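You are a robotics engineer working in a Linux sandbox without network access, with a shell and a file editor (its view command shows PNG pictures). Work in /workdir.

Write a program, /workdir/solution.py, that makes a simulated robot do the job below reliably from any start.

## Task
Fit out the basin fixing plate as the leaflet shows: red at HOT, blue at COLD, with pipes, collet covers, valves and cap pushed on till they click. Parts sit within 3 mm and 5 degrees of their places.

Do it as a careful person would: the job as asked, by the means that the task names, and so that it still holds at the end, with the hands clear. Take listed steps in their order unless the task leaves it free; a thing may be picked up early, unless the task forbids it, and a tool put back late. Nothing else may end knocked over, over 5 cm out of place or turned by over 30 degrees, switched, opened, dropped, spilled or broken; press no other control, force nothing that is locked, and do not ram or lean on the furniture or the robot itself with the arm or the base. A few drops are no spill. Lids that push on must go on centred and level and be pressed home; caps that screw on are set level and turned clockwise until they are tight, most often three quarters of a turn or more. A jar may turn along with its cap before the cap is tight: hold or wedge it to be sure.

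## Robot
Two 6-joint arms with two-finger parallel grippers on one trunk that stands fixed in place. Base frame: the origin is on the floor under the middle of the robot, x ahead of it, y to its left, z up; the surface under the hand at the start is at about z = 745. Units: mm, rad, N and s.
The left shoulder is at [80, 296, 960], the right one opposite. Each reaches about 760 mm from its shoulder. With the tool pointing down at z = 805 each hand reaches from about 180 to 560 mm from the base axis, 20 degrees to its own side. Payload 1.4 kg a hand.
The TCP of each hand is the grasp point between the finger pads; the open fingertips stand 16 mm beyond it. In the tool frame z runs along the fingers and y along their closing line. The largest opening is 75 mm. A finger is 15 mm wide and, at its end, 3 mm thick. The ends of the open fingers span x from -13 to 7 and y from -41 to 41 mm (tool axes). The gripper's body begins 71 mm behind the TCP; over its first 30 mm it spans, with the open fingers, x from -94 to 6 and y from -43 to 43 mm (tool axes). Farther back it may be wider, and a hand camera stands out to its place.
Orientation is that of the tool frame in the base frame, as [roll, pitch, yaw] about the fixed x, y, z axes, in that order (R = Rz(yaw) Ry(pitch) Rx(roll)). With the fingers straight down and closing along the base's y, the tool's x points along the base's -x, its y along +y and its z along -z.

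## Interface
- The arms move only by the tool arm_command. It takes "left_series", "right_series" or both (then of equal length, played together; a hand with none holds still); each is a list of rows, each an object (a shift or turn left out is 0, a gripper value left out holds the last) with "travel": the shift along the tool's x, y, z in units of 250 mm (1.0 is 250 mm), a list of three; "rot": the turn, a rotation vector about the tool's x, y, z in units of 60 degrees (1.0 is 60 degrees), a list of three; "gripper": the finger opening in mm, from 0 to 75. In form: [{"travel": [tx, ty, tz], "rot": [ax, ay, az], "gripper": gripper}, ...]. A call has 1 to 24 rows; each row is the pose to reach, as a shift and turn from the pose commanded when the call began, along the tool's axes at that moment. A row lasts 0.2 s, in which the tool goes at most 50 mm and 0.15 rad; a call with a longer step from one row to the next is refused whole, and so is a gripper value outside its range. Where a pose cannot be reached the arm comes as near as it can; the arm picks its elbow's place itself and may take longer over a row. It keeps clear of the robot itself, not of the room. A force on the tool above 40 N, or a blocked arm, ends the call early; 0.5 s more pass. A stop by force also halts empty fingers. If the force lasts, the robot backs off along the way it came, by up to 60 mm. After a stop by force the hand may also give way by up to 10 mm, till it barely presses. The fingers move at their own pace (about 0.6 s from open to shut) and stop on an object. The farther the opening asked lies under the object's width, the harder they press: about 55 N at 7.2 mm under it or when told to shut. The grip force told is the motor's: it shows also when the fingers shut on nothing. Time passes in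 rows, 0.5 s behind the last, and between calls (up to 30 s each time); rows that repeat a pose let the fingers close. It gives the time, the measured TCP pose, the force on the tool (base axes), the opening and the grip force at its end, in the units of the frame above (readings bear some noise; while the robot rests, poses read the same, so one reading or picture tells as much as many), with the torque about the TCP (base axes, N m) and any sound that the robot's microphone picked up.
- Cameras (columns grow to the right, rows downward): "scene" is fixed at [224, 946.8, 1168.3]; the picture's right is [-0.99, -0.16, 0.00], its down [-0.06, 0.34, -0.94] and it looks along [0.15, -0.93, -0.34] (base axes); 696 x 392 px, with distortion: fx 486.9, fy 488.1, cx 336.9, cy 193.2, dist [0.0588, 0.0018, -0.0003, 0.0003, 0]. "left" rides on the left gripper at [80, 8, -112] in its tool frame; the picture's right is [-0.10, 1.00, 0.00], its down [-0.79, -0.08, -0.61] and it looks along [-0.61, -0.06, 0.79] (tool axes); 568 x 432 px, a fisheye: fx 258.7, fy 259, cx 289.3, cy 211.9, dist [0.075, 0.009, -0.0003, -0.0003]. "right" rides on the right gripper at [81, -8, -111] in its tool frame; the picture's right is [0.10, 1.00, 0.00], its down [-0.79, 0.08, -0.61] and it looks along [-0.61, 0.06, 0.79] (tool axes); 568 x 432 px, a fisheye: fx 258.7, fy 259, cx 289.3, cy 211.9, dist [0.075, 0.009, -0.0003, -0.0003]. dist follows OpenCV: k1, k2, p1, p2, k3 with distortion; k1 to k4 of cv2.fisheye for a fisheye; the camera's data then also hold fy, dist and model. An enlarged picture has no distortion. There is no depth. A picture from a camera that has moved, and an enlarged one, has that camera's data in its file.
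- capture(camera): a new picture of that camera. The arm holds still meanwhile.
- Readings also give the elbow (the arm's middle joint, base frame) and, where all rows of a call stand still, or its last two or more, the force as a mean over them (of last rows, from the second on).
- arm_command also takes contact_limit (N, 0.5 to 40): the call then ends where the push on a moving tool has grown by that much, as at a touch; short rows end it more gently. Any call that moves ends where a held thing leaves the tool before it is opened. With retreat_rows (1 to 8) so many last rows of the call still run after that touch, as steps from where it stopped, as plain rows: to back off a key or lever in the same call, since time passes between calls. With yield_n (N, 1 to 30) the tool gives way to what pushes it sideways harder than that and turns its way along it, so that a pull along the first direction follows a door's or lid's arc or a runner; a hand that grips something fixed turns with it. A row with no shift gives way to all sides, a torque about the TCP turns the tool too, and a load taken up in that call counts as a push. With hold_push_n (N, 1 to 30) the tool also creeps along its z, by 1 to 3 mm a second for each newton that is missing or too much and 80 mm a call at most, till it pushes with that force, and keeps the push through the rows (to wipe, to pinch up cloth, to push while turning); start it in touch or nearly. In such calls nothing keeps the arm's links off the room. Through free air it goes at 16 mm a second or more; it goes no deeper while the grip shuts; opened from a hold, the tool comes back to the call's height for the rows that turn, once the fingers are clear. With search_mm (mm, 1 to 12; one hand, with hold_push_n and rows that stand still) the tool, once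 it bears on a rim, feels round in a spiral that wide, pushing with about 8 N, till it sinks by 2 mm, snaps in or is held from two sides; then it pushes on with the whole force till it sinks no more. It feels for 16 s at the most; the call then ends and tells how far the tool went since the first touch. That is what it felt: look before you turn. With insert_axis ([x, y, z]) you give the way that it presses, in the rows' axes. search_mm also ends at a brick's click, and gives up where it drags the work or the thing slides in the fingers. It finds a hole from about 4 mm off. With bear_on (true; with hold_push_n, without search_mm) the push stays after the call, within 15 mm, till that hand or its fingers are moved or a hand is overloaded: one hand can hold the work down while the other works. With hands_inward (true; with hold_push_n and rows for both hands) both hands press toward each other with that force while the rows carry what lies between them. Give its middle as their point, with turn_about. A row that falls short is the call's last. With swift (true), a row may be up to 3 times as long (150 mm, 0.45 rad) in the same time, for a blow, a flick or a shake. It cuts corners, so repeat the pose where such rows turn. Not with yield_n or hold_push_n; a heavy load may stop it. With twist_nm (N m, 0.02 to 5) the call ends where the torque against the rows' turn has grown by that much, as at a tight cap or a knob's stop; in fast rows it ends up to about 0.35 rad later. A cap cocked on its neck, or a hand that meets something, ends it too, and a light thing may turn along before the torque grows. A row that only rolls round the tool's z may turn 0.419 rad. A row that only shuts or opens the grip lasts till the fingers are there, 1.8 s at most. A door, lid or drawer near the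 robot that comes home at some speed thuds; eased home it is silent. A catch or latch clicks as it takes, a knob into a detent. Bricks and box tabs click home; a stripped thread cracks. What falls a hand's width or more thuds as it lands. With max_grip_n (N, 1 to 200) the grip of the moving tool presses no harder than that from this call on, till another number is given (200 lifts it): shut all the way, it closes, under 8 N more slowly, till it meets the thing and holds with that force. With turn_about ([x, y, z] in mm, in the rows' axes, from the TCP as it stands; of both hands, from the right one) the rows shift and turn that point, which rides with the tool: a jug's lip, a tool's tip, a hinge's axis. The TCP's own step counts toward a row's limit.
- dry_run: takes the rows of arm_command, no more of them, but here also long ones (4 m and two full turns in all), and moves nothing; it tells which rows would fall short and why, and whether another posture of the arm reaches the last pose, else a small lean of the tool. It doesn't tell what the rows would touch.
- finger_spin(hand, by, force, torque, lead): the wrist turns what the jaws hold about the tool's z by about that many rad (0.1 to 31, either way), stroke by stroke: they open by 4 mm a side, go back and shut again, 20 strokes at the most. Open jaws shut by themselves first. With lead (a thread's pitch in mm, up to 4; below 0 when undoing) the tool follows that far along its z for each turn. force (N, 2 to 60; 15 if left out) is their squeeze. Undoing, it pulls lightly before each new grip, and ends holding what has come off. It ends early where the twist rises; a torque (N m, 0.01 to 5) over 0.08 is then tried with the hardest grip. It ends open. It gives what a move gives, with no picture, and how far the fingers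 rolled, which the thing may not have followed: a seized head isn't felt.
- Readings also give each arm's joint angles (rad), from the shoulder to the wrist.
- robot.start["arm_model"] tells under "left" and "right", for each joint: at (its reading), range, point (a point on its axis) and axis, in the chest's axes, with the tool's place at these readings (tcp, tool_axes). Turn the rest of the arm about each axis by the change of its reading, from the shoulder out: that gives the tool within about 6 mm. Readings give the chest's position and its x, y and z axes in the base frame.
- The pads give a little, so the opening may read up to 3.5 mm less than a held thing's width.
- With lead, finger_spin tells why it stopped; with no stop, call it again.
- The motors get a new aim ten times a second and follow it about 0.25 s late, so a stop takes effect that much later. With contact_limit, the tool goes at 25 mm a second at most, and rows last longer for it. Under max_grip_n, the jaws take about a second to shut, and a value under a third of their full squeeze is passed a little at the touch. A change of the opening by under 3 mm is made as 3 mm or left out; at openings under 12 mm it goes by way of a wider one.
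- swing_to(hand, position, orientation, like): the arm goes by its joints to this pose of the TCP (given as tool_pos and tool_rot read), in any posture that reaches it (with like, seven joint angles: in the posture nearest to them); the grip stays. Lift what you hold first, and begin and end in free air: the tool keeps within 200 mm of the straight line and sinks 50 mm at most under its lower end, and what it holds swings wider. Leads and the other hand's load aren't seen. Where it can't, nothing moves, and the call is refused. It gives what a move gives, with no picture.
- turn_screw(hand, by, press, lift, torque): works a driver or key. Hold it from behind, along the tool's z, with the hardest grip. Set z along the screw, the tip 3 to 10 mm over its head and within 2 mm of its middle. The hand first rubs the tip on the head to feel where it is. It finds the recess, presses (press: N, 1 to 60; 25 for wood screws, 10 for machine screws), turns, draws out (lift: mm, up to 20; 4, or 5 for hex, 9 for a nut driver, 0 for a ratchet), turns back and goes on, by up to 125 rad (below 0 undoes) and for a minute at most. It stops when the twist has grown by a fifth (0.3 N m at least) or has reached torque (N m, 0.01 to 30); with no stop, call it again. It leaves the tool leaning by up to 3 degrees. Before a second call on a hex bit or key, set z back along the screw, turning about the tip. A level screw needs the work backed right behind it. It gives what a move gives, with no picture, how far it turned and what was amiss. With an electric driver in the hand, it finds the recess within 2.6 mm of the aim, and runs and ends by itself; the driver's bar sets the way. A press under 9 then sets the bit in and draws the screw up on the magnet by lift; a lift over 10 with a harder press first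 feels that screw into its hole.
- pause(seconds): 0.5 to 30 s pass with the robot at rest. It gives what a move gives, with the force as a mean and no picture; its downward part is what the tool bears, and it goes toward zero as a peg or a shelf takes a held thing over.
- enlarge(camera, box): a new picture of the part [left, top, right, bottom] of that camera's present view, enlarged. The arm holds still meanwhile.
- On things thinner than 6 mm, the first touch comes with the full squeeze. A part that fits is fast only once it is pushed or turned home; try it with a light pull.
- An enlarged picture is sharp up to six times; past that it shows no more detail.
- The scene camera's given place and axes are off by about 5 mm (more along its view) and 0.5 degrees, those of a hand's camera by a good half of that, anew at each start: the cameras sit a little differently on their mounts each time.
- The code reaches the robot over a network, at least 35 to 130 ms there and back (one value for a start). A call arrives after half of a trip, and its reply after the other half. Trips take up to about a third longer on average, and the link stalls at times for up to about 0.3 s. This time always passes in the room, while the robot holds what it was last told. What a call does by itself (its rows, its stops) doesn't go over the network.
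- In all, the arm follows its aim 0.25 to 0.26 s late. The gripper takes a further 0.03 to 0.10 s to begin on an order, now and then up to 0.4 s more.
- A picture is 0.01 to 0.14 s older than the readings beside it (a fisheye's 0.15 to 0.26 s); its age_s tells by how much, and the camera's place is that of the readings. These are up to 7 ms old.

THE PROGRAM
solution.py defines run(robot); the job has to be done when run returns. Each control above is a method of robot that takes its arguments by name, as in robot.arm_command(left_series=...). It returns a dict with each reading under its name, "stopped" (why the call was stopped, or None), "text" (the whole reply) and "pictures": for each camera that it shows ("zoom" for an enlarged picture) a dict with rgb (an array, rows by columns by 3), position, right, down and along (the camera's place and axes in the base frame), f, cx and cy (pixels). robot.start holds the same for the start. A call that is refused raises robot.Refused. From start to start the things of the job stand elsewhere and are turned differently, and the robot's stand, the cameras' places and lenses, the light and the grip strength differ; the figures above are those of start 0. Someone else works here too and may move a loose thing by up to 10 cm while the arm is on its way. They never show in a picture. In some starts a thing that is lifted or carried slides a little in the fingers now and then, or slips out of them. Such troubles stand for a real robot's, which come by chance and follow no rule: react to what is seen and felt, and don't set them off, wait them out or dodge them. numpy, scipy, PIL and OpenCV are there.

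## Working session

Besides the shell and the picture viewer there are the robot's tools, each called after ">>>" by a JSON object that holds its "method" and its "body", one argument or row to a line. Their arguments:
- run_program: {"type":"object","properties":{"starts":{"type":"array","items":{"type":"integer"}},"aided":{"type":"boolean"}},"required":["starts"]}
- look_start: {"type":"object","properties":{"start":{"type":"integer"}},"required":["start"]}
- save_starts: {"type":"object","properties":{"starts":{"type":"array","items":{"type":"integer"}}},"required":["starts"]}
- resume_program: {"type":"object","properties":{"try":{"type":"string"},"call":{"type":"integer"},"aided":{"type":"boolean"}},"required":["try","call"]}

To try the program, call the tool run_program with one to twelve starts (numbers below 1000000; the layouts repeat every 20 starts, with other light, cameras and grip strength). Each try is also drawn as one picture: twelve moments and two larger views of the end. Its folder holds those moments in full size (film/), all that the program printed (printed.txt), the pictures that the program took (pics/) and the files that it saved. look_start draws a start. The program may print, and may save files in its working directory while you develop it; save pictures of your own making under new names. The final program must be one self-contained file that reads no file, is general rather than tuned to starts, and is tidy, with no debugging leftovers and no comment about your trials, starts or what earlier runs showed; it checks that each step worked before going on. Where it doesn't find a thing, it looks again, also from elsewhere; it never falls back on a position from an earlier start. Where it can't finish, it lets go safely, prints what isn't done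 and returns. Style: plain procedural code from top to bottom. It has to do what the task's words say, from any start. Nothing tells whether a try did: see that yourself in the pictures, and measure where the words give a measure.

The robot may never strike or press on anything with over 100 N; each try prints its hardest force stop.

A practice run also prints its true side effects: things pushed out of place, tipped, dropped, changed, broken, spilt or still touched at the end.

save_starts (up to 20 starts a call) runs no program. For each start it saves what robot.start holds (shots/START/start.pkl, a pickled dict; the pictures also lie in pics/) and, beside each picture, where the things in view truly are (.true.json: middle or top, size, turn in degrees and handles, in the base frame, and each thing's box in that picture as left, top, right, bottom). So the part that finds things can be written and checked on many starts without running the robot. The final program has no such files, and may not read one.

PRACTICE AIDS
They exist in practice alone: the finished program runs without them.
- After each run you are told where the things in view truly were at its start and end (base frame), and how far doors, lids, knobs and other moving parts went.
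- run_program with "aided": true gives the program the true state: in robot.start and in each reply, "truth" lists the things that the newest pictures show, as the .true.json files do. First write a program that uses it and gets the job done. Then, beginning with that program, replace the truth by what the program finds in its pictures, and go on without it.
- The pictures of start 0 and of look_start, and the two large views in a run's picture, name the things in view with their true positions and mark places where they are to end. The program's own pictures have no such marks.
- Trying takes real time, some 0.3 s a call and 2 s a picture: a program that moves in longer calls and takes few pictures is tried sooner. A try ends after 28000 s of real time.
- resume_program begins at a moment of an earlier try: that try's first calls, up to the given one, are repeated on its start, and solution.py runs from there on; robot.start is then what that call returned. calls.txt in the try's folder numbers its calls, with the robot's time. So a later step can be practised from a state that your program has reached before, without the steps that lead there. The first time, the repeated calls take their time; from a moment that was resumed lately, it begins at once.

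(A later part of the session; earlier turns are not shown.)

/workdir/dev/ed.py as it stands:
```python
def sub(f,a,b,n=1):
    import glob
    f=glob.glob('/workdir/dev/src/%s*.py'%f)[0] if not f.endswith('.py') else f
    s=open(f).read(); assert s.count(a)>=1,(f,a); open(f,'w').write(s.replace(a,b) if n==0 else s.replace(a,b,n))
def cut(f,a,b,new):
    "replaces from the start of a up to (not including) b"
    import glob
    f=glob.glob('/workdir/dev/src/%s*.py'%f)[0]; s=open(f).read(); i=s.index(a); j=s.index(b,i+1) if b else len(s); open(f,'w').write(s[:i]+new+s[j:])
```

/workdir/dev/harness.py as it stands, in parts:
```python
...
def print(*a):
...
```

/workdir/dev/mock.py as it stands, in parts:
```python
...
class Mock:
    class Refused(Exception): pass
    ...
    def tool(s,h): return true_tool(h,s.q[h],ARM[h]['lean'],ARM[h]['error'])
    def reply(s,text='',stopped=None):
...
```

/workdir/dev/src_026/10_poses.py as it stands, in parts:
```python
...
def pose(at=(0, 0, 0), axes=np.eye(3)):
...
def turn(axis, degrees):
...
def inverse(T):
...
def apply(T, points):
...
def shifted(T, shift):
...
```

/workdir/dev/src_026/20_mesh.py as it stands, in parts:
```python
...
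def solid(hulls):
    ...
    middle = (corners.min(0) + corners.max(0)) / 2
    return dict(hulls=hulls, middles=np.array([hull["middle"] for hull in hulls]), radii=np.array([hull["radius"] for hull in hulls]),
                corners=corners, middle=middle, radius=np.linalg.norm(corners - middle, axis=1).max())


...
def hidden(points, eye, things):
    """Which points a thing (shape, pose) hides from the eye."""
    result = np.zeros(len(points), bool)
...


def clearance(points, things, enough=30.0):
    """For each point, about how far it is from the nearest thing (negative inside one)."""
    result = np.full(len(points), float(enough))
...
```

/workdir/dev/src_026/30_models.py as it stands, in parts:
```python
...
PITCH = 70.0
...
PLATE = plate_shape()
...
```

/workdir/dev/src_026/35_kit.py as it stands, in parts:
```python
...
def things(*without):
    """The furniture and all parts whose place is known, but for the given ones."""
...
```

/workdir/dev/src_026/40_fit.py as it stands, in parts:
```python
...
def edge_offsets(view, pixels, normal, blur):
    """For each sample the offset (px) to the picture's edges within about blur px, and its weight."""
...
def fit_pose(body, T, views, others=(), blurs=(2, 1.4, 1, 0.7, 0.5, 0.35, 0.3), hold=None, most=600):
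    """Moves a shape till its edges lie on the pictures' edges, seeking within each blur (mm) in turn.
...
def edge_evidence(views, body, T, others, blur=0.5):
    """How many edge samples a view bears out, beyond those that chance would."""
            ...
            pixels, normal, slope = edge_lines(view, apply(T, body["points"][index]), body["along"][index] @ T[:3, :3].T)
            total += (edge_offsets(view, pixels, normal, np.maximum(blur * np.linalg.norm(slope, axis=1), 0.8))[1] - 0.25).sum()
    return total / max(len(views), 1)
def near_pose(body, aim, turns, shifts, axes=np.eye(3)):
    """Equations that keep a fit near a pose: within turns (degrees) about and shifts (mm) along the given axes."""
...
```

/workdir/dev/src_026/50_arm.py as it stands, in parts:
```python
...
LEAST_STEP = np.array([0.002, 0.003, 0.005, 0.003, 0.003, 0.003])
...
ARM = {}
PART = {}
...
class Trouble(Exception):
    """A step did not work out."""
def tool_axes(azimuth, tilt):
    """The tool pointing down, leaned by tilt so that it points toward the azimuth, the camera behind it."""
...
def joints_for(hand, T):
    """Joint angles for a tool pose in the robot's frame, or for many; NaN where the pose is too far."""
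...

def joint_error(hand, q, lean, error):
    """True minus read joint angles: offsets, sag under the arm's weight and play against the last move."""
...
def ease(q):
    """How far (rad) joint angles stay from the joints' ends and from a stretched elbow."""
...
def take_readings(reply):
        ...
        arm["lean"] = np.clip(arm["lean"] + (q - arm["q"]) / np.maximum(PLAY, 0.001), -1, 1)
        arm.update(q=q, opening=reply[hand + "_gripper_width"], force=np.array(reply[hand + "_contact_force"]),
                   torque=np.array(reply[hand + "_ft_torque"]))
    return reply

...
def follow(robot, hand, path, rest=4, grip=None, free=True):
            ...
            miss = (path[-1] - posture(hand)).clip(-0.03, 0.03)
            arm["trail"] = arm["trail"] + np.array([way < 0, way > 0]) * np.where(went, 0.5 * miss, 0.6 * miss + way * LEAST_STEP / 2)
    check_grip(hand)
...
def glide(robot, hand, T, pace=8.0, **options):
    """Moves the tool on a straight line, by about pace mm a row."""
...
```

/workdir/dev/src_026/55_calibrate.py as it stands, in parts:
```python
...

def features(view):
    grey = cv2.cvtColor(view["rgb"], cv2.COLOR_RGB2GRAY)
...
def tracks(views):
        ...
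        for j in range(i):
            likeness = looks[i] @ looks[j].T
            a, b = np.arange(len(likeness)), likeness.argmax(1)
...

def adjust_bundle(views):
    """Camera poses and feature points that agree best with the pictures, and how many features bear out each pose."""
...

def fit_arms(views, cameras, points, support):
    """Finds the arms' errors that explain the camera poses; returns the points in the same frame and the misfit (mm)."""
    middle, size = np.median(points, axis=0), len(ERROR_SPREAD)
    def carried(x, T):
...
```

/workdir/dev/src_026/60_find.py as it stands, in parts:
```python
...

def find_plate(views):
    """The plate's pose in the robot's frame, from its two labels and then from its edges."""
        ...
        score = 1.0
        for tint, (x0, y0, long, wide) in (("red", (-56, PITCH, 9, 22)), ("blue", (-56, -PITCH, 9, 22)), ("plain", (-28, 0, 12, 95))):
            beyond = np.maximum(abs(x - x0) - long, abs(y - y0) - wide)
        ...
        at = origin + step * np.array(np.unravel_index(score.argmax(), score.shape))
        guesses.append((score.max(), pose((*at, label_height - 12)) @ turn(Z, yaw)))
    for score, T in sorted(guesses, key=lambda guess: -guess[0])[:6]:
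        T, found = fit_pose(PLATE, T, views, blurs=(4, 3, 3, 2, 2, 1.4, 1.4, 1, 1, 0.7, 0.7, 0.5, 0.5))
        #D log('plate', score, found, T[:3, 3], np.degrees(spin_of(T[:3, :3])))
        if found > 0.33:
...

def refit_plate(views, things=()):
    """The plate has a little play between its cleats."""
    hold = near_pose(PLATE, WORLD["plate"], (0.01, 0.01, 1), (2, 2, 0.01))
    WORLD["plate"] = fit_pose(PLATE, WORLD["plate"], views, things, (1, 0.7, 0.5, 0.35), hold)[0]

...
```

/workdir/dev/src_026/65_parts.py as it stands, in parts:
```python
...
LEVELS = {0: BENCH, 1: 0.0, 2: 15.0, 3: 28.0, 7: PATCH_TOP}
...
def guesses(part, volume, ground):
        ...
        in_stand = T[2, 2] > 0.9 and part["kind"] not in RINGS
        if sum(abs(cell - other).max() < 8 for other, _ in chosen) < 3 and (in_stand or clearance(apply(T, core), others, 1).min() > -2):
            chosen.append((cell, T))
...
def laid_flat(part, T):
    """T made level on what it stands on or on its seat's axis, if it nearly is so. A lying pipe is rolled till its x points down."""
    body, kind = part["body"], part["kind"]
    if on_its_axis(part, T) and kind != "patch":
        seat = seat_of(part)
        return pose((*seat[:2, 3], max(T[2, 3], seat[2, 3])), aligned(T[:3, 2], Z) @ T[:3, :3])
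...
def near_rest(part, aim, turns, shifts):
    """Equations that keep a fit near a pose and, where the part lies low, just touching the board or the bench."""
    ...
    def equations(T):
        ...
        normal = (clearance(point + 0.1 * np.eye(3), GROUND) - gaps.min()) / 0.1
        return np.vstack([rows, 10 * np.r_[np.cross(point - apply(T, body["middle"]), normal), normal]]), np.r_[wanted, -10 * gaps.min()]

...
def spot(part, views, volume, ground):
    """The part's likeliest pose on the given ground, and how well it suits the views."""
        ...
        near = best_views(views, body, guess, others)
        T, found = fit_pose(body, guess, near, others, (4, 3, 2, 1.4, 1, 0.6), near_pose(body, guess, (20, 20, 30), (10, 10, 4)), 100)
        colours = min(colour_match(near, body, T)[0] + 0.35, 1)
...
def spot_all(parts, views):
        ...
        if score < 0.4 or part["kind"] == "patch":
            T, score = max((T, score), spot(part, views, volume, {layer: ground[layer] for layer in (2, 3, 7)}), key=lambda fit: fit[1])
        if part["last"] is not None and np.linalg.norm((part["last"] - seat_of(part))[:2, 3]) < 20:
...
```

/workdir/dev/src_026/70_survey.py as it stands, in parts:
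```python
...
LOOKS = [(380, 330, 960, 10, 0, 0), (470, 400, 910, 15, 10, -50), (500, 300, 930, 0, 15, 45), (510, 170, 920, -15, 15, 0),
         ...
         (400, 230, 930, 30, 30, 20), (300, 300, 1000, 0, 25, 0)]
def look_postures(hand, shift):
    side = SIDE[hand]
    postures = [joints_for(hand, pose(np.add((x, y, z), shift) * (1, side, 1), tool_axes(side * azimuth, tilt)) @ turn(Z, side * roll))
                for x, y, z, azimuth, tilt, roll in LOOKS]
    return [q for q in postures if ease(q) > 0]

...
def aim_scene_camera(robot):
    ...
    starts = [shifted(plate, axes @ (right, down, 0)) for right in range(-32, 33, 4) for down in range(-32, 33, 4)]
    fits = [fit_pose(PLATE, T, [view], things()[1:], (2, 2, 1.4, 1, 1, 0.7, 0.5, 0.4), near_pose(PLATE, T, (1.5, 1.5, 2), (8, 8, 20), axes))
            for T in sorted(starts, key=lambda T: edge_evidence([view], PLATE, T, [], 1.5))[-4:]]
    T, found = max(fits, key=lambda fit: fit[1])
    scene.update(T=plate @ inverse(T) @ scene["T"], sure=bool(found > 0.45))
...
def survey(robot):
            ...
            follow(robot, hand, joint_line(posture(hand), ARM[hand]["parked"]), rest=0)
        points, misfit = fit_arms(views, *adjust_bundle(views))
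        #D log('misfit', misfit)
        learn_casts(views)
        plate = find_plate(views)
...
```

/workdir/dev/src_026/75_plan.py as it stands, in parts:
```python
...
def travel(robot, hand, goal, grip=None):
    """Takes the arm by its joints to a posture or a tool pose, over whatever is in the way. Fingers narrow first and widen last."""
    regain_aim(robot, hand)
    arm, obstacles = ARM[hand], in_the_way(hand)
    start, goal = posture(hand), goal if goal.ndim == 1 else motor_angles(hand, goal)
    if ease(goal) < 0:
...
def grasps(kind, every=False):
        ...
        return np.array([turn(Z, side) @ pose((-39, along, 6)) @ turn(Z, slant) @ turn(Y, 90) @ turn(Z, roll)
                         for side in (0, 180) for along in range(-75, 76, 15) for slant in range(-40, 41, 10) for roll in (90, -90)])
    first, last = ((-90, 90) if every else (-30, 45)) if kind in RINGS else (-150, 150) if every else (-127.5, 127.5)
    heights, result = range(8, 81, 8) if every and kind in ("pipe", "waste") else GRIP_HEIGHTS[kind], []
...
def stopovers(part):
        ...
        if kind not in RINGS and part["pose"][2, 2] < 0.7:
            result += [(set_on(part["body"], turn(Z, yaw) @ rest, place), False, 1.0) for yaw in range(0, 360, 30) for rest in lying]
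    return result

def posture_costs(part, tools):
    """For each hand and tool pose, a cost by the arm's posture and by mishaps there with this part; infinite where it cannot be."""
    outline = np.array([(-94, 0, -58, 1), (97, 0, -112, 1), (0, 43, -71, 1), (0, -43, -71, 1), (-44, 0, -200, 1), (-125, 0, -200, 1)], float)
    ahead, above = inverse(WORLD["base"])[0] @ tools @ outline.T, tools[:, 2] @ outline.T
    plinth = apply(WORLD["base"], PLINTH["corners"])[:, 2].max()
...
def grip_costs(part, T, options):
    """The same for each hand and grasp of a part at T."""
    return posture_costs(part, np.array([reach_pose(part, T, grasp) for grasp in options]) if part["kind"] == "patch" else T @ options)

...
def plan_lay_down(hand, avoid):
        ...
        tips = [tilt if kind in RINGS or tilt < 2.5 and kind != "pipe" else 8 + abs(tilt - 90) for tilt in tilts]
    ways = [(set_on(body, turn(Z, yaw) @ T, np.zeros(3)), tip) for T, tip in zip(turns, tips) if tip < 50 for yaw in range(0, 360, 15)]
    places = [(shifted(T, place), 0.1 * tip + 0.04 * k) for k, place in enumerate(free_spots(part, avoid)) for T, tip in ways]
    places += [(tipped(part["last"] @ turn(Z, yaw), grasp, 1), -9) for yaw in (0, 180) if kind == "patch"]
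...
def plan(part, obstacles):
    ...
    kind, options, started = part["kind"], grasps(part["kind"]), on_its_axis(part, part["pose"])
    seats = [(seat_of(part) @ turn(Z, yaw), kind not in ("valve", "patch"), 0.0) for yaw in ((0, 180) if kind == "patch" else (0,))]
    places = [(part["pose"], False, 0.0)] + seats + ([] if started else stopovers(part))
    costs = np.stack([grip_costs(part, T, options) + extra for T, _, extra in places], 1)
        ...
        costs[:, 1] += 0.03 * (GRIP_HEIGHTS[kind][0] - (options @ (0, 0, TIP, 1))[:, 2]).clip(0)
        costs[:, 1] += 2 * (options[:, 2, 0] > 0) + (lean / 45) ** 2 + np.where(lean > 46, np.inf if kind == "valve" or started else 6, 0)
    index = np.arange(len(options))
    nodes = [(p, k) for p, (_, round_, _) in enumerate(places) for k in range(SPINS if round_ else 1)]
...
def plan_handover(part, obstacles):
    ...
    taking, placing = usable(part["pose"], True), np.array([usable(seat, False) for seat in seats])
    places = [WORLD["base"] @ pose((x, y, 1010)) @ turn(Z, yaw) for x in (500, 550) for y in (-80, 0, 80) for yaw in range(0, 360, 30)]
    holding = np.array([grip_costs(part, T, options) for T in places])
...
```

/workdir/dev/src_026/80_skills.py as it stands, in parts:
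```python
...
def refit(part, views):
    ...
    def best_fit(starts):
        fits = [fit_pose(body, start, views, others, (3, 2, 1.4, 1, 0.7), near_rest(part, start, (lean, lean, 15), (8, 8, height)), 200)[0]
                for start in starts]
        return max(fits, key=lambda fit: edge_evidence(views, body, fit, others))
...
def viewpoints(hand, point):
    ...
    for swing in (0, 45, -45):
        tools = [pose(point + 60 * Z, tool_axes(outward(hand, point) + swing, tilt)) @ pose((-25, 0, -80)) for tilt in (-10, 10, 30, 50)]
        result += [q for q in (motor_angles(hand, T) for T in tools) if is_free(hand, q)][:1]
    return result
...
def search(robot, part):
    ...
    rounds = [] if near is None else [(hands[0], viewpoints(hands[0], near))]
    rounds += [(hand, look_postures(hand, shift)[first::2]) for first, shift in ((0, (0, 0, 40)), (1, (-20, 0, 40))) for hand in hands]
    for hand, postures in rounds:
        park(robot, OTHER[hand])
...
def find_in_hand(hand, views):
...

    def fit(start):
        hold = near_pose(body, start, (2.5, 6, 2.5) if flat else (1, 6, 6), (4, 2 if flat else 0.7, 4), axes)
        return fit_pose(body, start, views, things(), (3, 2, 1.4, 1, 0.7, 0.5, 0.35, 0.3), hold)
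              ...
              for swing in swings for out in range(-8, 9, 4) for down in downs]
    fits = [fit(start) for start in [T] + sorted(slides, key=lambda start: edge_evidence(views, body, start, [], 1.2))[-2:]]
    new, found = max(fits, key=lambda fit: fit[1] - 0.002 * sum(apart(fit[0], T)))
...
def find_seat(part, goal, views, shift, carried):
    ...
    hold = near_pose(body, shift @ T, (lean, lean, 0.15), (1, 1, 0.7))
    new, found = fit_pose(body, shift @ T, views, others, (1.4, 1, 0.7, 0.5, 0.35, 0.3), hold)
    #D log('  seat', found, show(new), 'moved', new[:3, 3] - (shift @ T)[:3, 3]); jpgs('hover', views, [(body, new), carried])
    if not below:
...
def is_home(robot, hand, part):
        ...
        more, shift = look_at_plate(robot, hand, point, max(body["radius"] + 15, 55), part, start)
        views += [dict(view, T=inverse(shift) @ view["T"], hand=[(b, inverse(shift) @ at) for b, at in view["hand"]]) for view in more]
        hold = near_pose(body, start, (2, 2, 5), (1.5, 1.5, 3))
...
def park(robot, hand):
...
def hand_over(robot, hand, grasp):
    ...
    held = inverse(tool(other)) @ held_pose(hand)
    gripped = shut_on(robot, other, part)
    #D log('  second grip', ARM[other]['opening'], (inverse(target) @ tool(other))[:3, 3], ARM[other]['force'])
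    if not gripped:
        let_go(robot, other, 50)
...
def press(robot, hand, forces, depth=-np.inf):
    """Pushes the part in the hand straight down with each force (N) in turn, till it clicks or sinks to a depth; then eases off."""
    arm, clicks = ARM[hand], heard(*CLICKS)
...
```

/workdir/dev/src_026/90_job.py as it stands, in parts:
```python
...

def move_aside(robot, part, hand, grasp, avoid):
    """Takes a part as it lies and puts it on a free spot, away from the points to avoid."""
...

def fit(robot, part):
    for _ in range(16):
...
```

```bash
cd /workdir && cat > /tmp/e1.py <<'EOF'
exec(open('/workdir/dev/ed.py').read())
import re,glob
def rename(f,func,a,b):
    f=glob.glob('/workdir/dev/src/%s*.py'%f)[0]; s=open(f).read(); i=s.index('def %s('%func); m=re.search(r'\n\n\n',s[i:]); j=i+m.start() if m else len(s)
    body=s[i:j]; parts=re.split(r'(""".*?""")',body,flags=re.S)
    parts=[p if p.startswith('"""') else re.sub(r'(?<![\w"])%s(?![\w"])'%a,b,p) for p in parts]
    open(f,'w').write(s[:i]+''.join(parts)+s[j:])
rename('20','hidden','things','bodies'); rename('20','clearance','things','bodies')
sub('20','Which points a thing (shape, pose) hides from the eye.','Which points the bodies, each a shape with its pose, hide from the eye.')
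sub('20','from the nearest thing (negative inside one)','from the nearest body (negative inside one)')
rename('50','joint_error','outward','radial'); rename('55','features','spot','mark'); rename('55','features','spots','marks')
rename('55','tracks','likeness','alike'); rename('55','adjust_bundle','give','slack'); rename('55','fit_arms','fit','best')
rename('60','find_plate','guesses','peaks'); rename('60','find_plate','guess','peak'); rename('65','footing','solid','bodies'); rename('65','guesses','room','allowed')
sub('60','for score, T in sorted(peaks','for _, T in sorted(peaks'); sub('60',"log('plate', score, found","log('plate', _, found")
sub('60','def refit_plate(views, things=()):','def refit_plate(views):'); sub('60','views, things, (1, 0.7','views, (), (1, 0.7')
sub('90','def fit(robot, part):','def fit_part(robot, part):'); sub('90','            fit(robot, part)','            fit_part(robot, part)')
sub('80','''    def fit(start):
        hold = near_pose(body, start, (2.5''','''    def fit_from(start):
        hold = near_pose(body, start, (2.5''')
sub('80','fits = [fit(start) for start in [T] + sorted(slides, key=lambda start: edge_evidence(views, body, start, [], 1.2))[-2:]]',
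 'starts = [T] + sorted(slides, key=lambda start: edge_evidence(views, body, start, [], 1.2))[-2:]\n    fits = [fit_from(start) for start in starts]')
sub('55','returns the points in the same frame and the misfit (mm).','returns the points in the same frame.')
sub('55','''    return np.array([carried(best.x, pose(p))[:3, 3] for p in points]), 0.3 * np.sqrt(np.mean(best.fun[2 * size:] ** 2))''',
'''    #D log('misfit', 0.3 * np.sqrt(np.mean(best.fun[2 * size:] ** 2)))
    return np.array([carried(best.x, pose(p))[:3, 3] for p in points])''')
sub('70','points, misfit = fit_arms','points = fit_arms'); sub('70',"        #D log('misfit', misfit)\n",'')
sub('80','''    new, found = fit_pose(body, shift @ T, views, others, (1.4, 1, 0.7, 0.5, 0.35, 0.3), hold)
    #D log('  seat', found,''','''    new = fit_pose(body, shift @ T, views, others, (1.4, 1, 0.7, 0.5, 0.35, 0.3), hold)[0]
    #D log('  seat', 0.0,''')
sub('50','''        arm.update(q=q, opening=reply[hand + "_gripper_width"], force=np.array(reply[hand + "_contact_force"]),
                   torque=np.array(reply[hand + "_ft_torque"]))
''','''        arm.update(q=q, opening=reply[hand + "_gripper_width"])
        #D arm.update(force=np.array(reply[hand + "_contact_force"]))
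''')
# long lines
sub('20','''    return dict(hulls=hulls, middles=np.array([hull["middle"] for hull in hulls]), radii=np.array([hull["radius"] for hull in hulls]),
                corners=corners, middle=middle, radius=np.linalg.norm(corners - middle, axis=1).max())''',
'''    return dict(hulls=hulls, corners=corners, middle=middle, radius=np.linalg.norm(corners - middle, axis=1).max(),
                middles=np.array([hull["middle"] for hull in hulls]), radii=np.array([hull["radius"] for hull in hulls]))''')
sub('40','''            total += (edge_offsets(view, pixels, normal, np.maximum(blur * np.linalg.norm(slope, axis=1), 0.8))[1] - 0.25).sum()''',
'''            weight = edge_offsets(view, pixels, normal, np.maximum(blur * np.linalg.norm(slope, axis=1), 0.8))[1]
            total += (weight - 0.25).sum()''')
sub('50','''            arm["trail"] = arm["trail"] + np.array([way < 0, way > 0]) * np.where(went, 0.5 * miss, 0.6 * miss + way * LEAST_STEP / 2)''',
'''            change = np.where(went, 0.5 * miss, 0.6 * miss + way * LEAST_STEP / 2)
            arm["trail"] = arm["trail"] + np.array([way < 0, way > 0]) * change''')
sub('60','''        for tint, (x0, y0, long, wide) in (("red", (-56, PITCH, 9, 22)), ("blue", (-56, -PITCH, 9, 22)), ("plain", (-28, 0, 12, 95))):''',
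'''        for tint, (x0, y0, long, wide) in fields.items():''')
sub('60','''    peaks = []
''','''    fields = dict(red=(-56, PITCH, 9, 22), blue=(-56, -PITCH, 9, 22), plain=(-28, 0, 12, 95))
    peaks = []
''')
sub('65','''    gaps = [[clearance(np.c_[grid, np.full(len(grid), z)], bodies, 12) for z in (level - 3, level + 16)] for level in LEVELS.values()]''',
'''    gaps = [[clearance(np.c_[grid, np.full(len(grid), z)], bodies, 12) for z in (level - 3, level + 16)]
            for level in LEVELS.values()]''')
sub('65','''        if sum(abs(cell - other).max() < 8 for other, _ in chosen) < 3 and (in_stand or clearance(apply(T, core), others, 1).min() > -2):''',
'''        neighbours = sum(abs(cell - other).max() < 8 for other, _ in chosen)
        if neighbours < 3 and (in_stand or clearance(apply(T, core), others, 1).min() > -2):''')
sub('65','''"""T made level on what it stands on or on its seat's axis, if it nearly is so. A lying pipe is rolled till its x points down."""''',
'''"""T made level on what it stands on or on its seat's axis, if it nearly is so.

    A lying pipe is rolled till its x points down.
    """''')
sub('65','''        return np.vstack([rows, 10 * np.r_[np.cross(point - apply(T, body["middle"]), normal), normal]]), np.r_[wanted, -10 * gaps.min()]''',
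'''        touch = np.r_[np.cross(point - apply(T, body["middle"]), normal), normal]
        return np.vstack([rows, 10 * touch]), np.r_[wanted, -10 * gaps.min()]''')
sub('65','''        T, found = fit_pose(body, guess, near, others, (4, 3, 2, 1.4, 1, 0.6), near_pose(body, guess, (20, 20, 30), (10, 10, 4)), 100)''',
'''        hold = near_pose(body, guess, (20, 20, 30), (10, 10, 4))
        T, found = fit_pose(body, guess, near, others, (4, 3, 2, 1.4, 1, 0.6), hold, 100)''')
sub('65','''            T, score = max((T, score), spot(part, views, volume, {layer: ground[layer] for layer in (2, 3, 7)}), key=lambda fit: fit[1])''',
'''            higher = spot(part, views, volume, {layer: ground[layer] for layer in (2, 3, 7)})
            T, score = max((T, score), higher, key=lambda fit: fit[1])''')
sub('70','''    postures = [joints_for(hand, pose(np.add((x, y, z), shift) * (1, side, 1), tool_axes(side * azimuth, tilt)) @ turn(Z, side * roll))
                for x, y, z, azimuth, tilt, roll in LOOKS]
    return [q for q in postures if ease(q) > 0]''',
'''    tools = [pose(np.add((x, y, z), shift) * (1, side, 1), tool_axes(side * azimuth, tilt)) @ turn(Z, side * roll)
             for x, y, z, azimuth, tilt, roll in LOOKS]
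    return [q for q in joints_for(hand, np.array(tools)) if ease(q) > 0]''')
sub('70','''    fits = [fit_pose(PLATE, T, [view], things()[1:], (2, 2, 1.4, 1, 1, 0.7, 0.5, 0.4), near_pose(PLATE, T, (1.5, 1.5, 2), (8, 8, 20), axes))
''','''    fits = [fit_pose(PLATE, T, [view], things()[1:], (2, 2, 1.4, 1, 1, 0.7, 0.5, 0.4),
                     near_pose(PLATE, T, (1.5, 1.5, 2), (8, 8, 20), axes))
''')
sub('75','''"""Takes the arm by its joints to a posture or a tool pose, over whatever is in the way. Fingers narrow first and widen last."""''',
'''"""Takes the arm by its joints to a posture or a tool pose, over whatever is in the way.

    The fingers narrow first and widen last.
    """''')
sub('75','''                         for side in (0, 180) for along in range(-75, 76, 15) for slant in range(-40, 41, 10) for roll in (90, -90)])''',
'''                         for side in (0, 180) for along in range(-75, 76, 15)
                         for slant in range(-40, 41, 10) for roll in (90, -90)])''')
sub('75','''place), False, 1.0) for yaw in range(0, 360, 30) for rest in lying]''','''place), False, 1.0)
                       for yaw in range(0, 360, 30) for rest in lying]''')
sub('75','''"""For each hand and tool pose, a cost by the arm's posture and by mishaps there with this part; infinite where it cannot be."""''',
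'''"""For each hand and tool pose, a cost by the arm's posture and by mishaps with this part; infinite where it cannot be."""''')
sub('75','''(0, -43, -71, 1), (-44, 0, -200, 1), (-125, 0, -200, 1)], float)''','''(0, -43, -71, 1),
                        (-44, 0, -200, 1), (-125, 0, -200, 1)], float)''')
sub('75','''    return posture_costs(part, np.array([reach_pose(part, T, grasp) for grasp in options]) if part["kind"] == "patch" else T @ options)''',
'''    tools = np.array([reach_pose(part, T, grasp) for grasp in options]) if part["kind"] == "patch" else T @ options
    return posture_costs(part, tools)''')
sub('75','''np.zeros(3)), tip) for T, tip in zip(turns, tips)''','''np.zeros(3)), tip)
            for T, tip in zip(turns, tips)''')
sub('75','''"patch"), 0.0) for yaw in ((0, 180)''','''"patch"), 0.0)
             for yaw in ((0, 180)''')
sub('75','''(lean / 45) ** 2 + np.where(lean > 46,''','''(lean / 45) ** 2
        costs[:, 1] += np.where(lean > 46,''')
sub('75','''@ turn(Z, yaw) for x in (500, 550)''','''@ turn(Z, yaw)
              for x in (500, 550)''')
sub('80','''(3, 2, 1.4, 1, 0.7), near_rest(part, start, (lean, lean, 15), (8, 8, height)), 200)[0]
                for start in starts]''','''(3, 2, 1.4, 1, 0.7),
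                         near_rest(part, start, (lean, lean, 15), (8, 8, height)), 200)[0] for start in starts]''')
sub('80','''@ pose((-25, 0, -80)) for tilt in (-10, 10, 30, 50)]''','''@ pose((-25, 0, -80))
                 for tilt in (-10, 10, 30, 50)]''')
sub('80','''[first::2]) for first, shift''','''[first::2])
               for first, shift''')
sub('80','''        views += [dict(view, T=inverse(shift) @ view["T"], hand=[(b, inverse(shift) @ at) for b, at in view["hand"]]) for view in more]''',
'''        back = inverse(shift)
        views += [dict(view, T=back @ view["T"], hand=[(piece, back @ at) for piece, at in view["hand"]]) for view in more]''')
sub('80','''"""Pushes the part in the hand straight down with each force (N) in turn, till it clicks or sinks to a depth; then eases off."""''',
'''"""Pushes the held part straight down with each force (N) in turn, till it clicks or sinks to a depth; then eases off."""''')
sub('80','''    gripped = shut_on(robot, other, part)
''','')
s=open('/workdir/dev/src/80_skills.py').read()
i=s.index("    #D log('  second grip'"); j=s.index('\n',i)+1
open('/workdir/dev/src/80_skills.py','w').write(s[:i]+s[j:].replace('    if not gripped:','    if not shut_on(robot, other, part):',1))
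EOF
python3 /tmp/e1.py && grep -n "fit(robot\|fit_arms\|refit_plate" dev/*.py dev/src/*.py | cut -c1-170; cat dev/t_all.py; sed -n 78,125p dev/src/90_job.py
```

```text
dev/c4a.py:7:    C,P,S=adjust_bundle(V);P,m=fit_arms(V,C,P,S);print(m)
dev/src/55_calibrate.py:98:def fit_arms(views, cameras, points, support):
dev/src/60_find.py:93:def refit_plate(views):
dev/src/60_find.py:103:    refit_plate([placed(view) for view in views])
dev/src/70_survey.py:52:        points = fit_arms(views, *adjust_bundle(views))
def dev_run(robot):
    try: main_run(robot)
    finally: save_state('end')


def recover(robot):
    """After a trouble, empties the hands and parks them."""
    for hand, arm in sorted(ARM.items(), key=lambda item: item[1]["part"] is not None):
        for _ in range(3):
            try:
                if arm["part"]:
                    put_aside(robot, hand)
                park(robot, hand)
                break
            except Trouble as trouble:
                print(f"While clearing the {hand} hand: {trouble}.")
                send(robot, hand, [shifted(arm["aim"], 25 * Z)] * 3)


def fit_part(robot, part):
    for _ in range(16):
        if part["fitted"] or part["broken"] or any(arm["part"] for arm in ARM.values()):
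            break
        try:
            #D save_state(part['name'])
            advance(robot, part)
        except Trouble as trouble:
            print(f"Trying again: {trouble}.")
            part["mishaps"] += [tool(hand) for hand in SIDE if not is_parked(hand)]
            recover(robot)
            lose_sight_of(part)
    if not part["fitted"]:
        raise Trouble(f"the {part['name']} could not be fitted")


def run(robot):
    wake(robot)
    list_parts()
    try:
        survey(robot)
        for part in PART.values():
            fit_part(robot, part)
            #D log('====', part['name'], part['fitted'])
    except Trouble as trouble:
        print(f"Stopped: {trouble}.")
    recover(robot)
    missing = [part["name"] for part in PART.values() if not part["fitted"]]
    print("Not fitted: " + ", ".join(missing) + "." if missing else "All parts are fitted.")
```

```bash
cd /workdir && cat > /tmp/e2.py <<'EOF'
exec(open('/workdir/dev/ed.py').read())
sub('90','''def move_aside(''','''def put_straight_down(robot, hand):
    """Lowers the part in the hand to whatever is below it, and lets go."""
    arm = ARM[hand]
    points = apply(tool(hand), np.vstack([apply(arm["held"], arm["part"]["skin"]), hand_skin(hand, arm["opening"])]))
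    drop = next((down for down in range(0, 500, 2) if clearance(points - down * Z, things()).min() < 2), 0)
    glide(robot, hand, shifted(tool(hand), -drop * Z), free=False)
    let_go(robot, hand, opening_for(arm["part"], True))


def move_aside(''')
sub('90','''        for _ in range(3):
            try:
                if arm["part"]:
                    put_aside(robot, hand)
                park(robot, hand)
                break
            except Trouble as trouble:''','''        for put_down in (put_aside, put_aside, put_aside, put_straight_down):
            try:
                if arm["part"]:
                    put_down(robot, hand)
                park(robot, hand)
                break
            except (Trouble, robot.Refused) as trouble:''')
sub('90','''        except Trouble as trouble:
            print(f"Trying again''','''        except (Trouble, robot.Refused) as trouble:
            print(f"Trying again''')
sub('90','''    except Trouble as trouble:
        print(f"Stopped''','''    except (Trouble, robot.Refused) as trouble:
        print(f"Stopped''')
sub('90','''def fit_part(robot, part):
''','''def fit_part(robot, part):
    """Works at a part till it is seen in its seat and, if it is one that clicks, has been heard to."""
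''')
EOF
python3 /tmp/e2.py && python3 dev/build.py final && python3 dev/unused.py && cat dev/mock.py | head -70
```

```text
2192 lines
unused top run
longest [(127, 1146), (127, 1463), (127, 1585), (127, 1690), (128, 949), (128, 1411), (129, 1290), (130, 1099), (130, 1259), (130, 1364), (130, 1367), (130, 2038)] 0 60
# offline kinematic stand-in for the robot: python3 dev/mock.py N [events]   (needs /tmp/parts_N.pkl)
import os,time
os.makedirs('/tmp/mock',exist_ok=True); os.chdir('/tmp/mock')
exec(open('/workdir/dev/data.py').read()); exec(open('/workdir/dev/harness.py').read().replace("'log.txt'","'log_%s.txt'%sys.argv[1]"))
dump=lambda *a:0
if '-j' not in sys.argv: jpg=lambda *a:0
COL=dict(red=(200,55,48),blue=(50,85,170),orange=(235,125,65),green=(140,170,150),wood=(175,140,105),brass=(170,140,50),black=(70,70,70),white=(230,230,230))
class Mock:
    class Refused(Exception): pass
    def __init__(s,events):
        s.start={}; s.t=0; s.cmd={h:a['aim'].copy() for h,a in ARM.items()}; s.q={h:a['q'].copy() for h,a in ARM.items()}; s.w={h:75. for h in ARM}
        s.P={k:p['pose'].copy() for k,p in PART.items()}; s.held={}; s.clicked=set(); s.events=events; s.carried=0
    def tool(s,h): return true_tool(h,s.q[h],ARM[h]['lean'],ARM[h]['error'])
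    def reply(s,text='',stopped=None):
        r=dict(text=text,stopped=stopped,time_s=s.t)
        for h in ARM:
            T=chain(h,s.q[h])[1]; r.update({h+'_tool_pos':T[:3,3],h+'_tool_rot':Rotation.from_matrix(T[:3,:3]).as_euler('xyz'),h+'_gripper_width':s.w[h],h+'_contact_force':[0,0,0],h+'_ft_torque':[0,0,0]})
        return r
    def swing_to(s,hand,position,orientation,like=None):
        s.cmd[hand]=pose(position,Rotation.from_euler('xyz',orientation).as_matrix()); s.q[hand]=joints_for(hand,s.cmd[hand]); return s.reply()
    def arm_command(s,**kw):
        kw.pop('max_grip_n',0); (k,rows),=kw.items(); h=k[:-7]; A=s.cmd[h]; text=''; assert len(rows)<=24; s.t+=.2*len(rows)+.6
        for r in rows:
            s.cmd[h]=A@pose(np.array(r['travel'])*250,spin(np.array(r['rot'])*np.pi/3)); q=joints_for(h,s.cmd[h])
            if ease(q)<-0.02: s.cmd[h]=chain(h,s.q[h])[1]; return s.reply('out of reach')
            old=s.q[h]
            if h in s.held: n,H=s.held[h]; q=q-give(h,old,WEIGHT[PART[n]['kind']]*Z,apply(H,PART[n]['body']['middle']))
            s.q[h]=old.clip(q-TRAIL[1],q-TRAIL[0])
            if h in s.held:
                p=PART[n]; T=s.tool(h)@H; S=seat_of(p)
                if on_its_axis(p,s.P[n]) and T[2,3]<S[2,3]:
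                    if T[2,3]<S[2,3]-8 and n not in s.clicked and p['kind'] in CLICKING: s.clicked.add(n); text='heard: snap'
                    if s.P[n][2,3]<S[2,3]+1.5: s.q[h]=old
                if on_its_axis(p,s.P[n]) and (s.tool(h)@H)[2,3]<S[2,3]-1: s.q[h]=old+(s.q[h]-old)*np.clip((s.P[n][2,3]-S[2,3])/(s.P[n][2,3]-(s.tool(h)@H)[2,3]),0,1)
                s.P[n]=s.tool(h)@H if len(s.held)<2 else s.P[n]
                if s.P[n][2,3]>100 and len(rows)>8 and ('drop',n) in s.events:
                    s.events.remove(('drop',n)); T=pose((-210,s.P[n][1,3]*.5,0))@(np.eye(4) if p['kind'] in RINGS+('patch',) else turn(Z,70)@turn(Y,90)@turn(Z,90)); s.P[n]=shifted(T,(BENCH-lowest(p['body'],T))*Z); del s.held[h]; s.w[h]=0; s.cmd[h]=chain(h,s.q[h])[1]; return s.reply('','the held thing left')
            else:
                for e in list(s.events):
                    if e[0]=='move' and np.linalg.norm(s.tool(h)[:3,3]-s.P[e[1]][:3,3])<110: s.events.remove(e); s.P[e[1]]=shifted(s.P[e[1]],(0,70,0))
                if s.w[h]>20 and room(h,s.q[h],s.w[h],[(PART[n]['body'],T) for n,T in s.P.items() if n!='patch']+furniture())<-2.5: log('MOCK: hand collides',s.tool(h)[:3,3])
            if 'gripper' in r:
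                g=r['gripper']; assert 0<=g<=75; s.w[h]=g
                if h in s.held and g>WIDTH[PART[n]['kind']]:
                    del s.held[h]; p=PART[n]
                    if on_its_axis(p,s.P[n]): s.P[n]=pose(seat_of(p)[:3,3],aligned(s.P[n][:3,2],Z)@s.P[n][:3,:3])
                elif h not in s.held and g==0:
                    for n,T in s.P.items():
                        if n=='patch' and T[2,3]<50: T=tipped(T,inverse(T)@s.tool(h),1)
                        if clearance(apply(s.tool(h),[(0,0,12),(0,0,8),(0,0,-2)]),[(PART[n]['body'],T)]).min()<1 and (ARM[h]['opening']>WIDTH[PART[n]['kind']]-1) and n==CURRENT[0]:
                            s.held[h]=n,as_gripped(PART[n],inverse(s.tool(h))@T)
                    if h in s.held: n=s.held[h][0]
                if h in s.held: s.w[h]=WIDTH[PART[s.held[h][0]]['kind']]-1
        return s.reply(text)
    def shoot(s,camera,box=None):
        s.t+=.3
        if camera=='scene': lens=dict(WORLD['scene']); given=np.eye(4)
        else: lens=dict(ARM[camera]['lens'],T=s.tool(camera)@true_mount(camera,ARM[camera]['error'])); given=chain(camera,s.q[camera])[1]@ARM[camera]['mount']
        if box:
            assert box[2]>box[0] and box[3]>box[1]
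            d=sight(lens,[(u,v) for u in np.linspace(box[0],box[2],3) for v in np.linspace(box[1],box[3],3)]); d=d[:,:2]/d[:,2:].clip(.2); f=500/np.ptp(d,axis=0).max()
            lens.update(fisheye=None,focal=np.array([f,f]),centre=-d.min(0)*f,size=(np.ptp(d,axis=0)*f).astype(int))
        im=np.zeros((*lens['size'][::-1],3),np.uint8); im[:]=COL['wood']; eye=lens['T'][:3,3]
        all_=[(PLATE,WORLD['plate'])]+[(PART[n]['body'],T) for n,T in s.P.items()]+[t for h in ARM for t in fingers(s.tool(h),s.w[h])]
        hs=[(h,T) for b,T in all_ for h in b['hulls']]
        for h,T in sorted(hs,key=lambda x:-np.linalg.norm(apply(x[1],x[0]['middle'])-eye)-200*(x[0]['radius']>90)):
            if apply(inverse(lens['T'])@T,h['corners'])[:,2].min()>5: cv2.fillConvexPoly(im,cv2.convexHull((16*project(lens,apply(T,h['corners'])).clip(-3000,3000)).astype(np.int32)),COL.get(h['colour'],(150,150,150)),cv2.LINE_AA,4)
        for k,(b,T) in enumerate(all_[:13]):
            i=visible_edges(lens,b,T,all_[:k]+all_[k+1:],3000)
            if len(i):
```

```bash
cd /workdir && sed -n 70,100p dev/mock.py; ls /tmp/parts_* | head -3; nproc
```

```text
            if len(i):
                for a,c in zip(*[(16*project(lens,apply(T,b['points'][i]+e*b['along'][i]))).astype(int) for e in (-.8,.8)]): cv2.line(im,tuple(map(int,a)),tuple(map(int,c)),(110,110,110),1,cv2.LINE_AA,4)
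        pic=dict(rgb=im,f=lens['focal'][0],fy=lens['focal'][1],cx=lens['centre'][0],cy=lens['centre'][1],position=given[:3,3],right=given[:3,0],down=given[:3,1],along=given[:3,2])
        if lens['fisheye'] is not None: pic.update(model='fisheye',dist=list(lens['fisheye']))
        return dict(text='',pictures={'zoom' if box else camera:pic})
    capture=enlarge=shoot
CURRENT=[None]; _take=take
def take(robot,hand,part,grasp): CURRENT[0]=part['name']; return _take(robot,hand,part,grasp)
n=int(sys.argv[1]); D=pickle.load(open('/tmp/parts_%d.pkl'%n,'rb')); S=pickle.load(open('/workdir/runs/014_start0/state_red_pipe_49.pkl','rb'))
WORLD.update(S['WORLD']); WORLD.update(D['WORLD']); list_parts()
for h in SIDE: ARM[h]={**S['ARM'][h],**D['ARM'][h],'cast':np.zeros(2,np.float32),'trail':TRAIL.copy(),'held':None,'parked':PARKINGS[0]}; WORLD['heard']=[]
for k,p in D['PART'].items(): PART[k]['pose']=laid_flat(PART[k],p['pose'])
R=_Robot(Mock([tuple(a.split(':')) for a in sys.argv[2:] if ':' in a])); t=time.time()
try:
    for p in PART.values(): fit(R,p); log('====',p['name'])
    recover(R)
except Exception: print(_tb.format_exc()[-900:])
print(n,'done',[k for k,p in PART.items() if not p['fitted']],'calls',_ST['n'],'%.0fs'%(time.time()-t))
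/tmp/parts_0.pkl
/tmp/parts_15.pkl
/tmp/parts_21.pkl
2
```

```bash
cd /workdir && sed -i 's/for p in PART.values(): fit(R,p)/for p in PART.values(): fit_part(R,p)/' dev/mock.py && python3 - <<'EOF'
s=open('/workdir/dev/mock.py').read()
s=s.replace("try:\n    for p in PART.values(): fit_part","""if '-stuck' in sys.argv:
    def plan_lay_down(*a): raise Trouble('test: no place')
    _thread=thread; _seen=set()
    def thread(robot,hand,*a):
        n_=ARM[hand]['part']['name']
        if n_ in ('red collet cover',) and n_ not in _seen: _seen.add(n_); travel(robot,hand,shifted(tool(hand),(-120,60,0))); raise robot.Refused('test')
        return _thread(robot,hand,*a)
    for k in list(PART)[4:]: del PART[k]
    PART['patch']=dict(name='patch',kind='patch',pose=None,fitted=True,broken=False); PART['patch']['fitted']=False
try:
    for p in PART.values(): fit_part""") if '-stuck' not in s else s
s=s.replace("""    for k in list(PART)[4:]: del PART[k]
    PART['patch']=dict(name='patch',kind='patch',pose=None,fitted=True,broken=False); PART['patch']['fitted']=False
""","")
open('/workdir/dev/mock.py','w').write(s)
EOF
(timeout 560 python3 dev/mock.py 0 > /tmp/m0.txt 2>&1 &) ; timeout 560 python3 dev/mock.py 15 -stuck > /tmp/m15.txt 2>&1; sleep 5; cat /tmp/m0.txt /tmp/m15.txt; grep -n "PRINT\|MOCK" /tmp/mock/log_15.txt | head -20
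```

```text
/workdir/dev/mock.py:34: RuntimeWarning: divide by zero encountered in scalar divide
  if on_its_axis(p,s.P[n]) and (s.tool(h)@H)[2,3]<S[2,3]-1: s.q[h]=old+(s.q[h]-old)*np.clip((s.P[n][2,3]-S[2,3])/(s.P[n][2,3]-(s.tool(h)@H)[2,3]),0,1)
/workdir/dev/mock.py:34: RuntimeWarning: divide by zero encountered in scalar divide
  if on_its_axis(p,s.P[n]) and (s.tool(h)@H)[2,3]<S[2,3]-1: s.q[h]=old+(s.q[h]-old)*np.clip((s.P[n][2,3]-S[2,3])/(s.P[n][2,3]-(s.tool(h)@H)[2,3]),0,1)
15 done [] calls 362 195s
119:[54 107s] PRINT Trying again: test.
120:[54 107s] PRINT While clearing the right hand: test: no place.
122:[55 109s] PRINT While clearing the right hand: test: no place.
124:[56 110s] PRINT While clearing the right hand: test: no place.
756:[362 742s] PRINT 15 done [] calls 362 195s
```

```bash
cd /workdir && sed -n 118,145p /tmp/mock/log_15.txt | cut -c1-200; sleep 45; cat /tmp/m0.txt | tail -1; grep -n "PRINT\|MOCK" /tmp/mock/log_0.txt | head; python3 dev/build.py final; grep -c '#D' solution.py
```

```text
[54 107s]    >> arm_command {} ['']
[54 107s] PRINT Trying again: test.
[54 107s] PRINT While clearing the right hand: test: no place.
[55 109s]    >> arm_command {} ['']
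[55 109s] PRINT While clearing the right hand: test: no place.
[56 110s]    >> arm_command {} ['']
[56 110s] PRINT While clearing the right hand: test: no place.
[57 111s]    >> arm_command {} ['']
[58 116s]    >> arm_command {} ['']
[59 119s]    >> arm_command {} ['']
[60 120s]    >> arm_command {} ['']
[61 123s]    >> arm_command {} ['']
[61 123s]    travel right (0, 0) 1.38 [25.1 25.1]
[62 128s]    >> arm_command {} ['']
[63 131s]    >> arm_command {} ['']
[63 131s]    travel left (0, 0) 7.11 [25.1 25.1]
[64 136s]    >> arm_command {} ['']
[65 137s]    >> arm_command {} ['']
[66 138s]    >> arm_command {} ['']
[67 138s]    >> capture {'camera': 'left'} ['']
[67 138s]    travel left (0, 0) 7.11 [25.1 25.1]
[68 142s]    >> arm_command {} ['']
[69 142s]    >> capture {'camera': 'left'} ['']
[69 142s]    travel left (0, 0) 7.11 [25.1 25.1]
[70 148s]    >> arm_command {} ['']
[71 149s]    >> arm_command {} ['']
[72 149s]    >> capture {'camera': 'left'} ['']
[72 149s]    variants [(49.4, 0.69), (146.7, 0.7)]
0 done [] calls 379 223s
790:[379 776s] PRINT 0 done [] calls 379 223s
2192 lines
0
```

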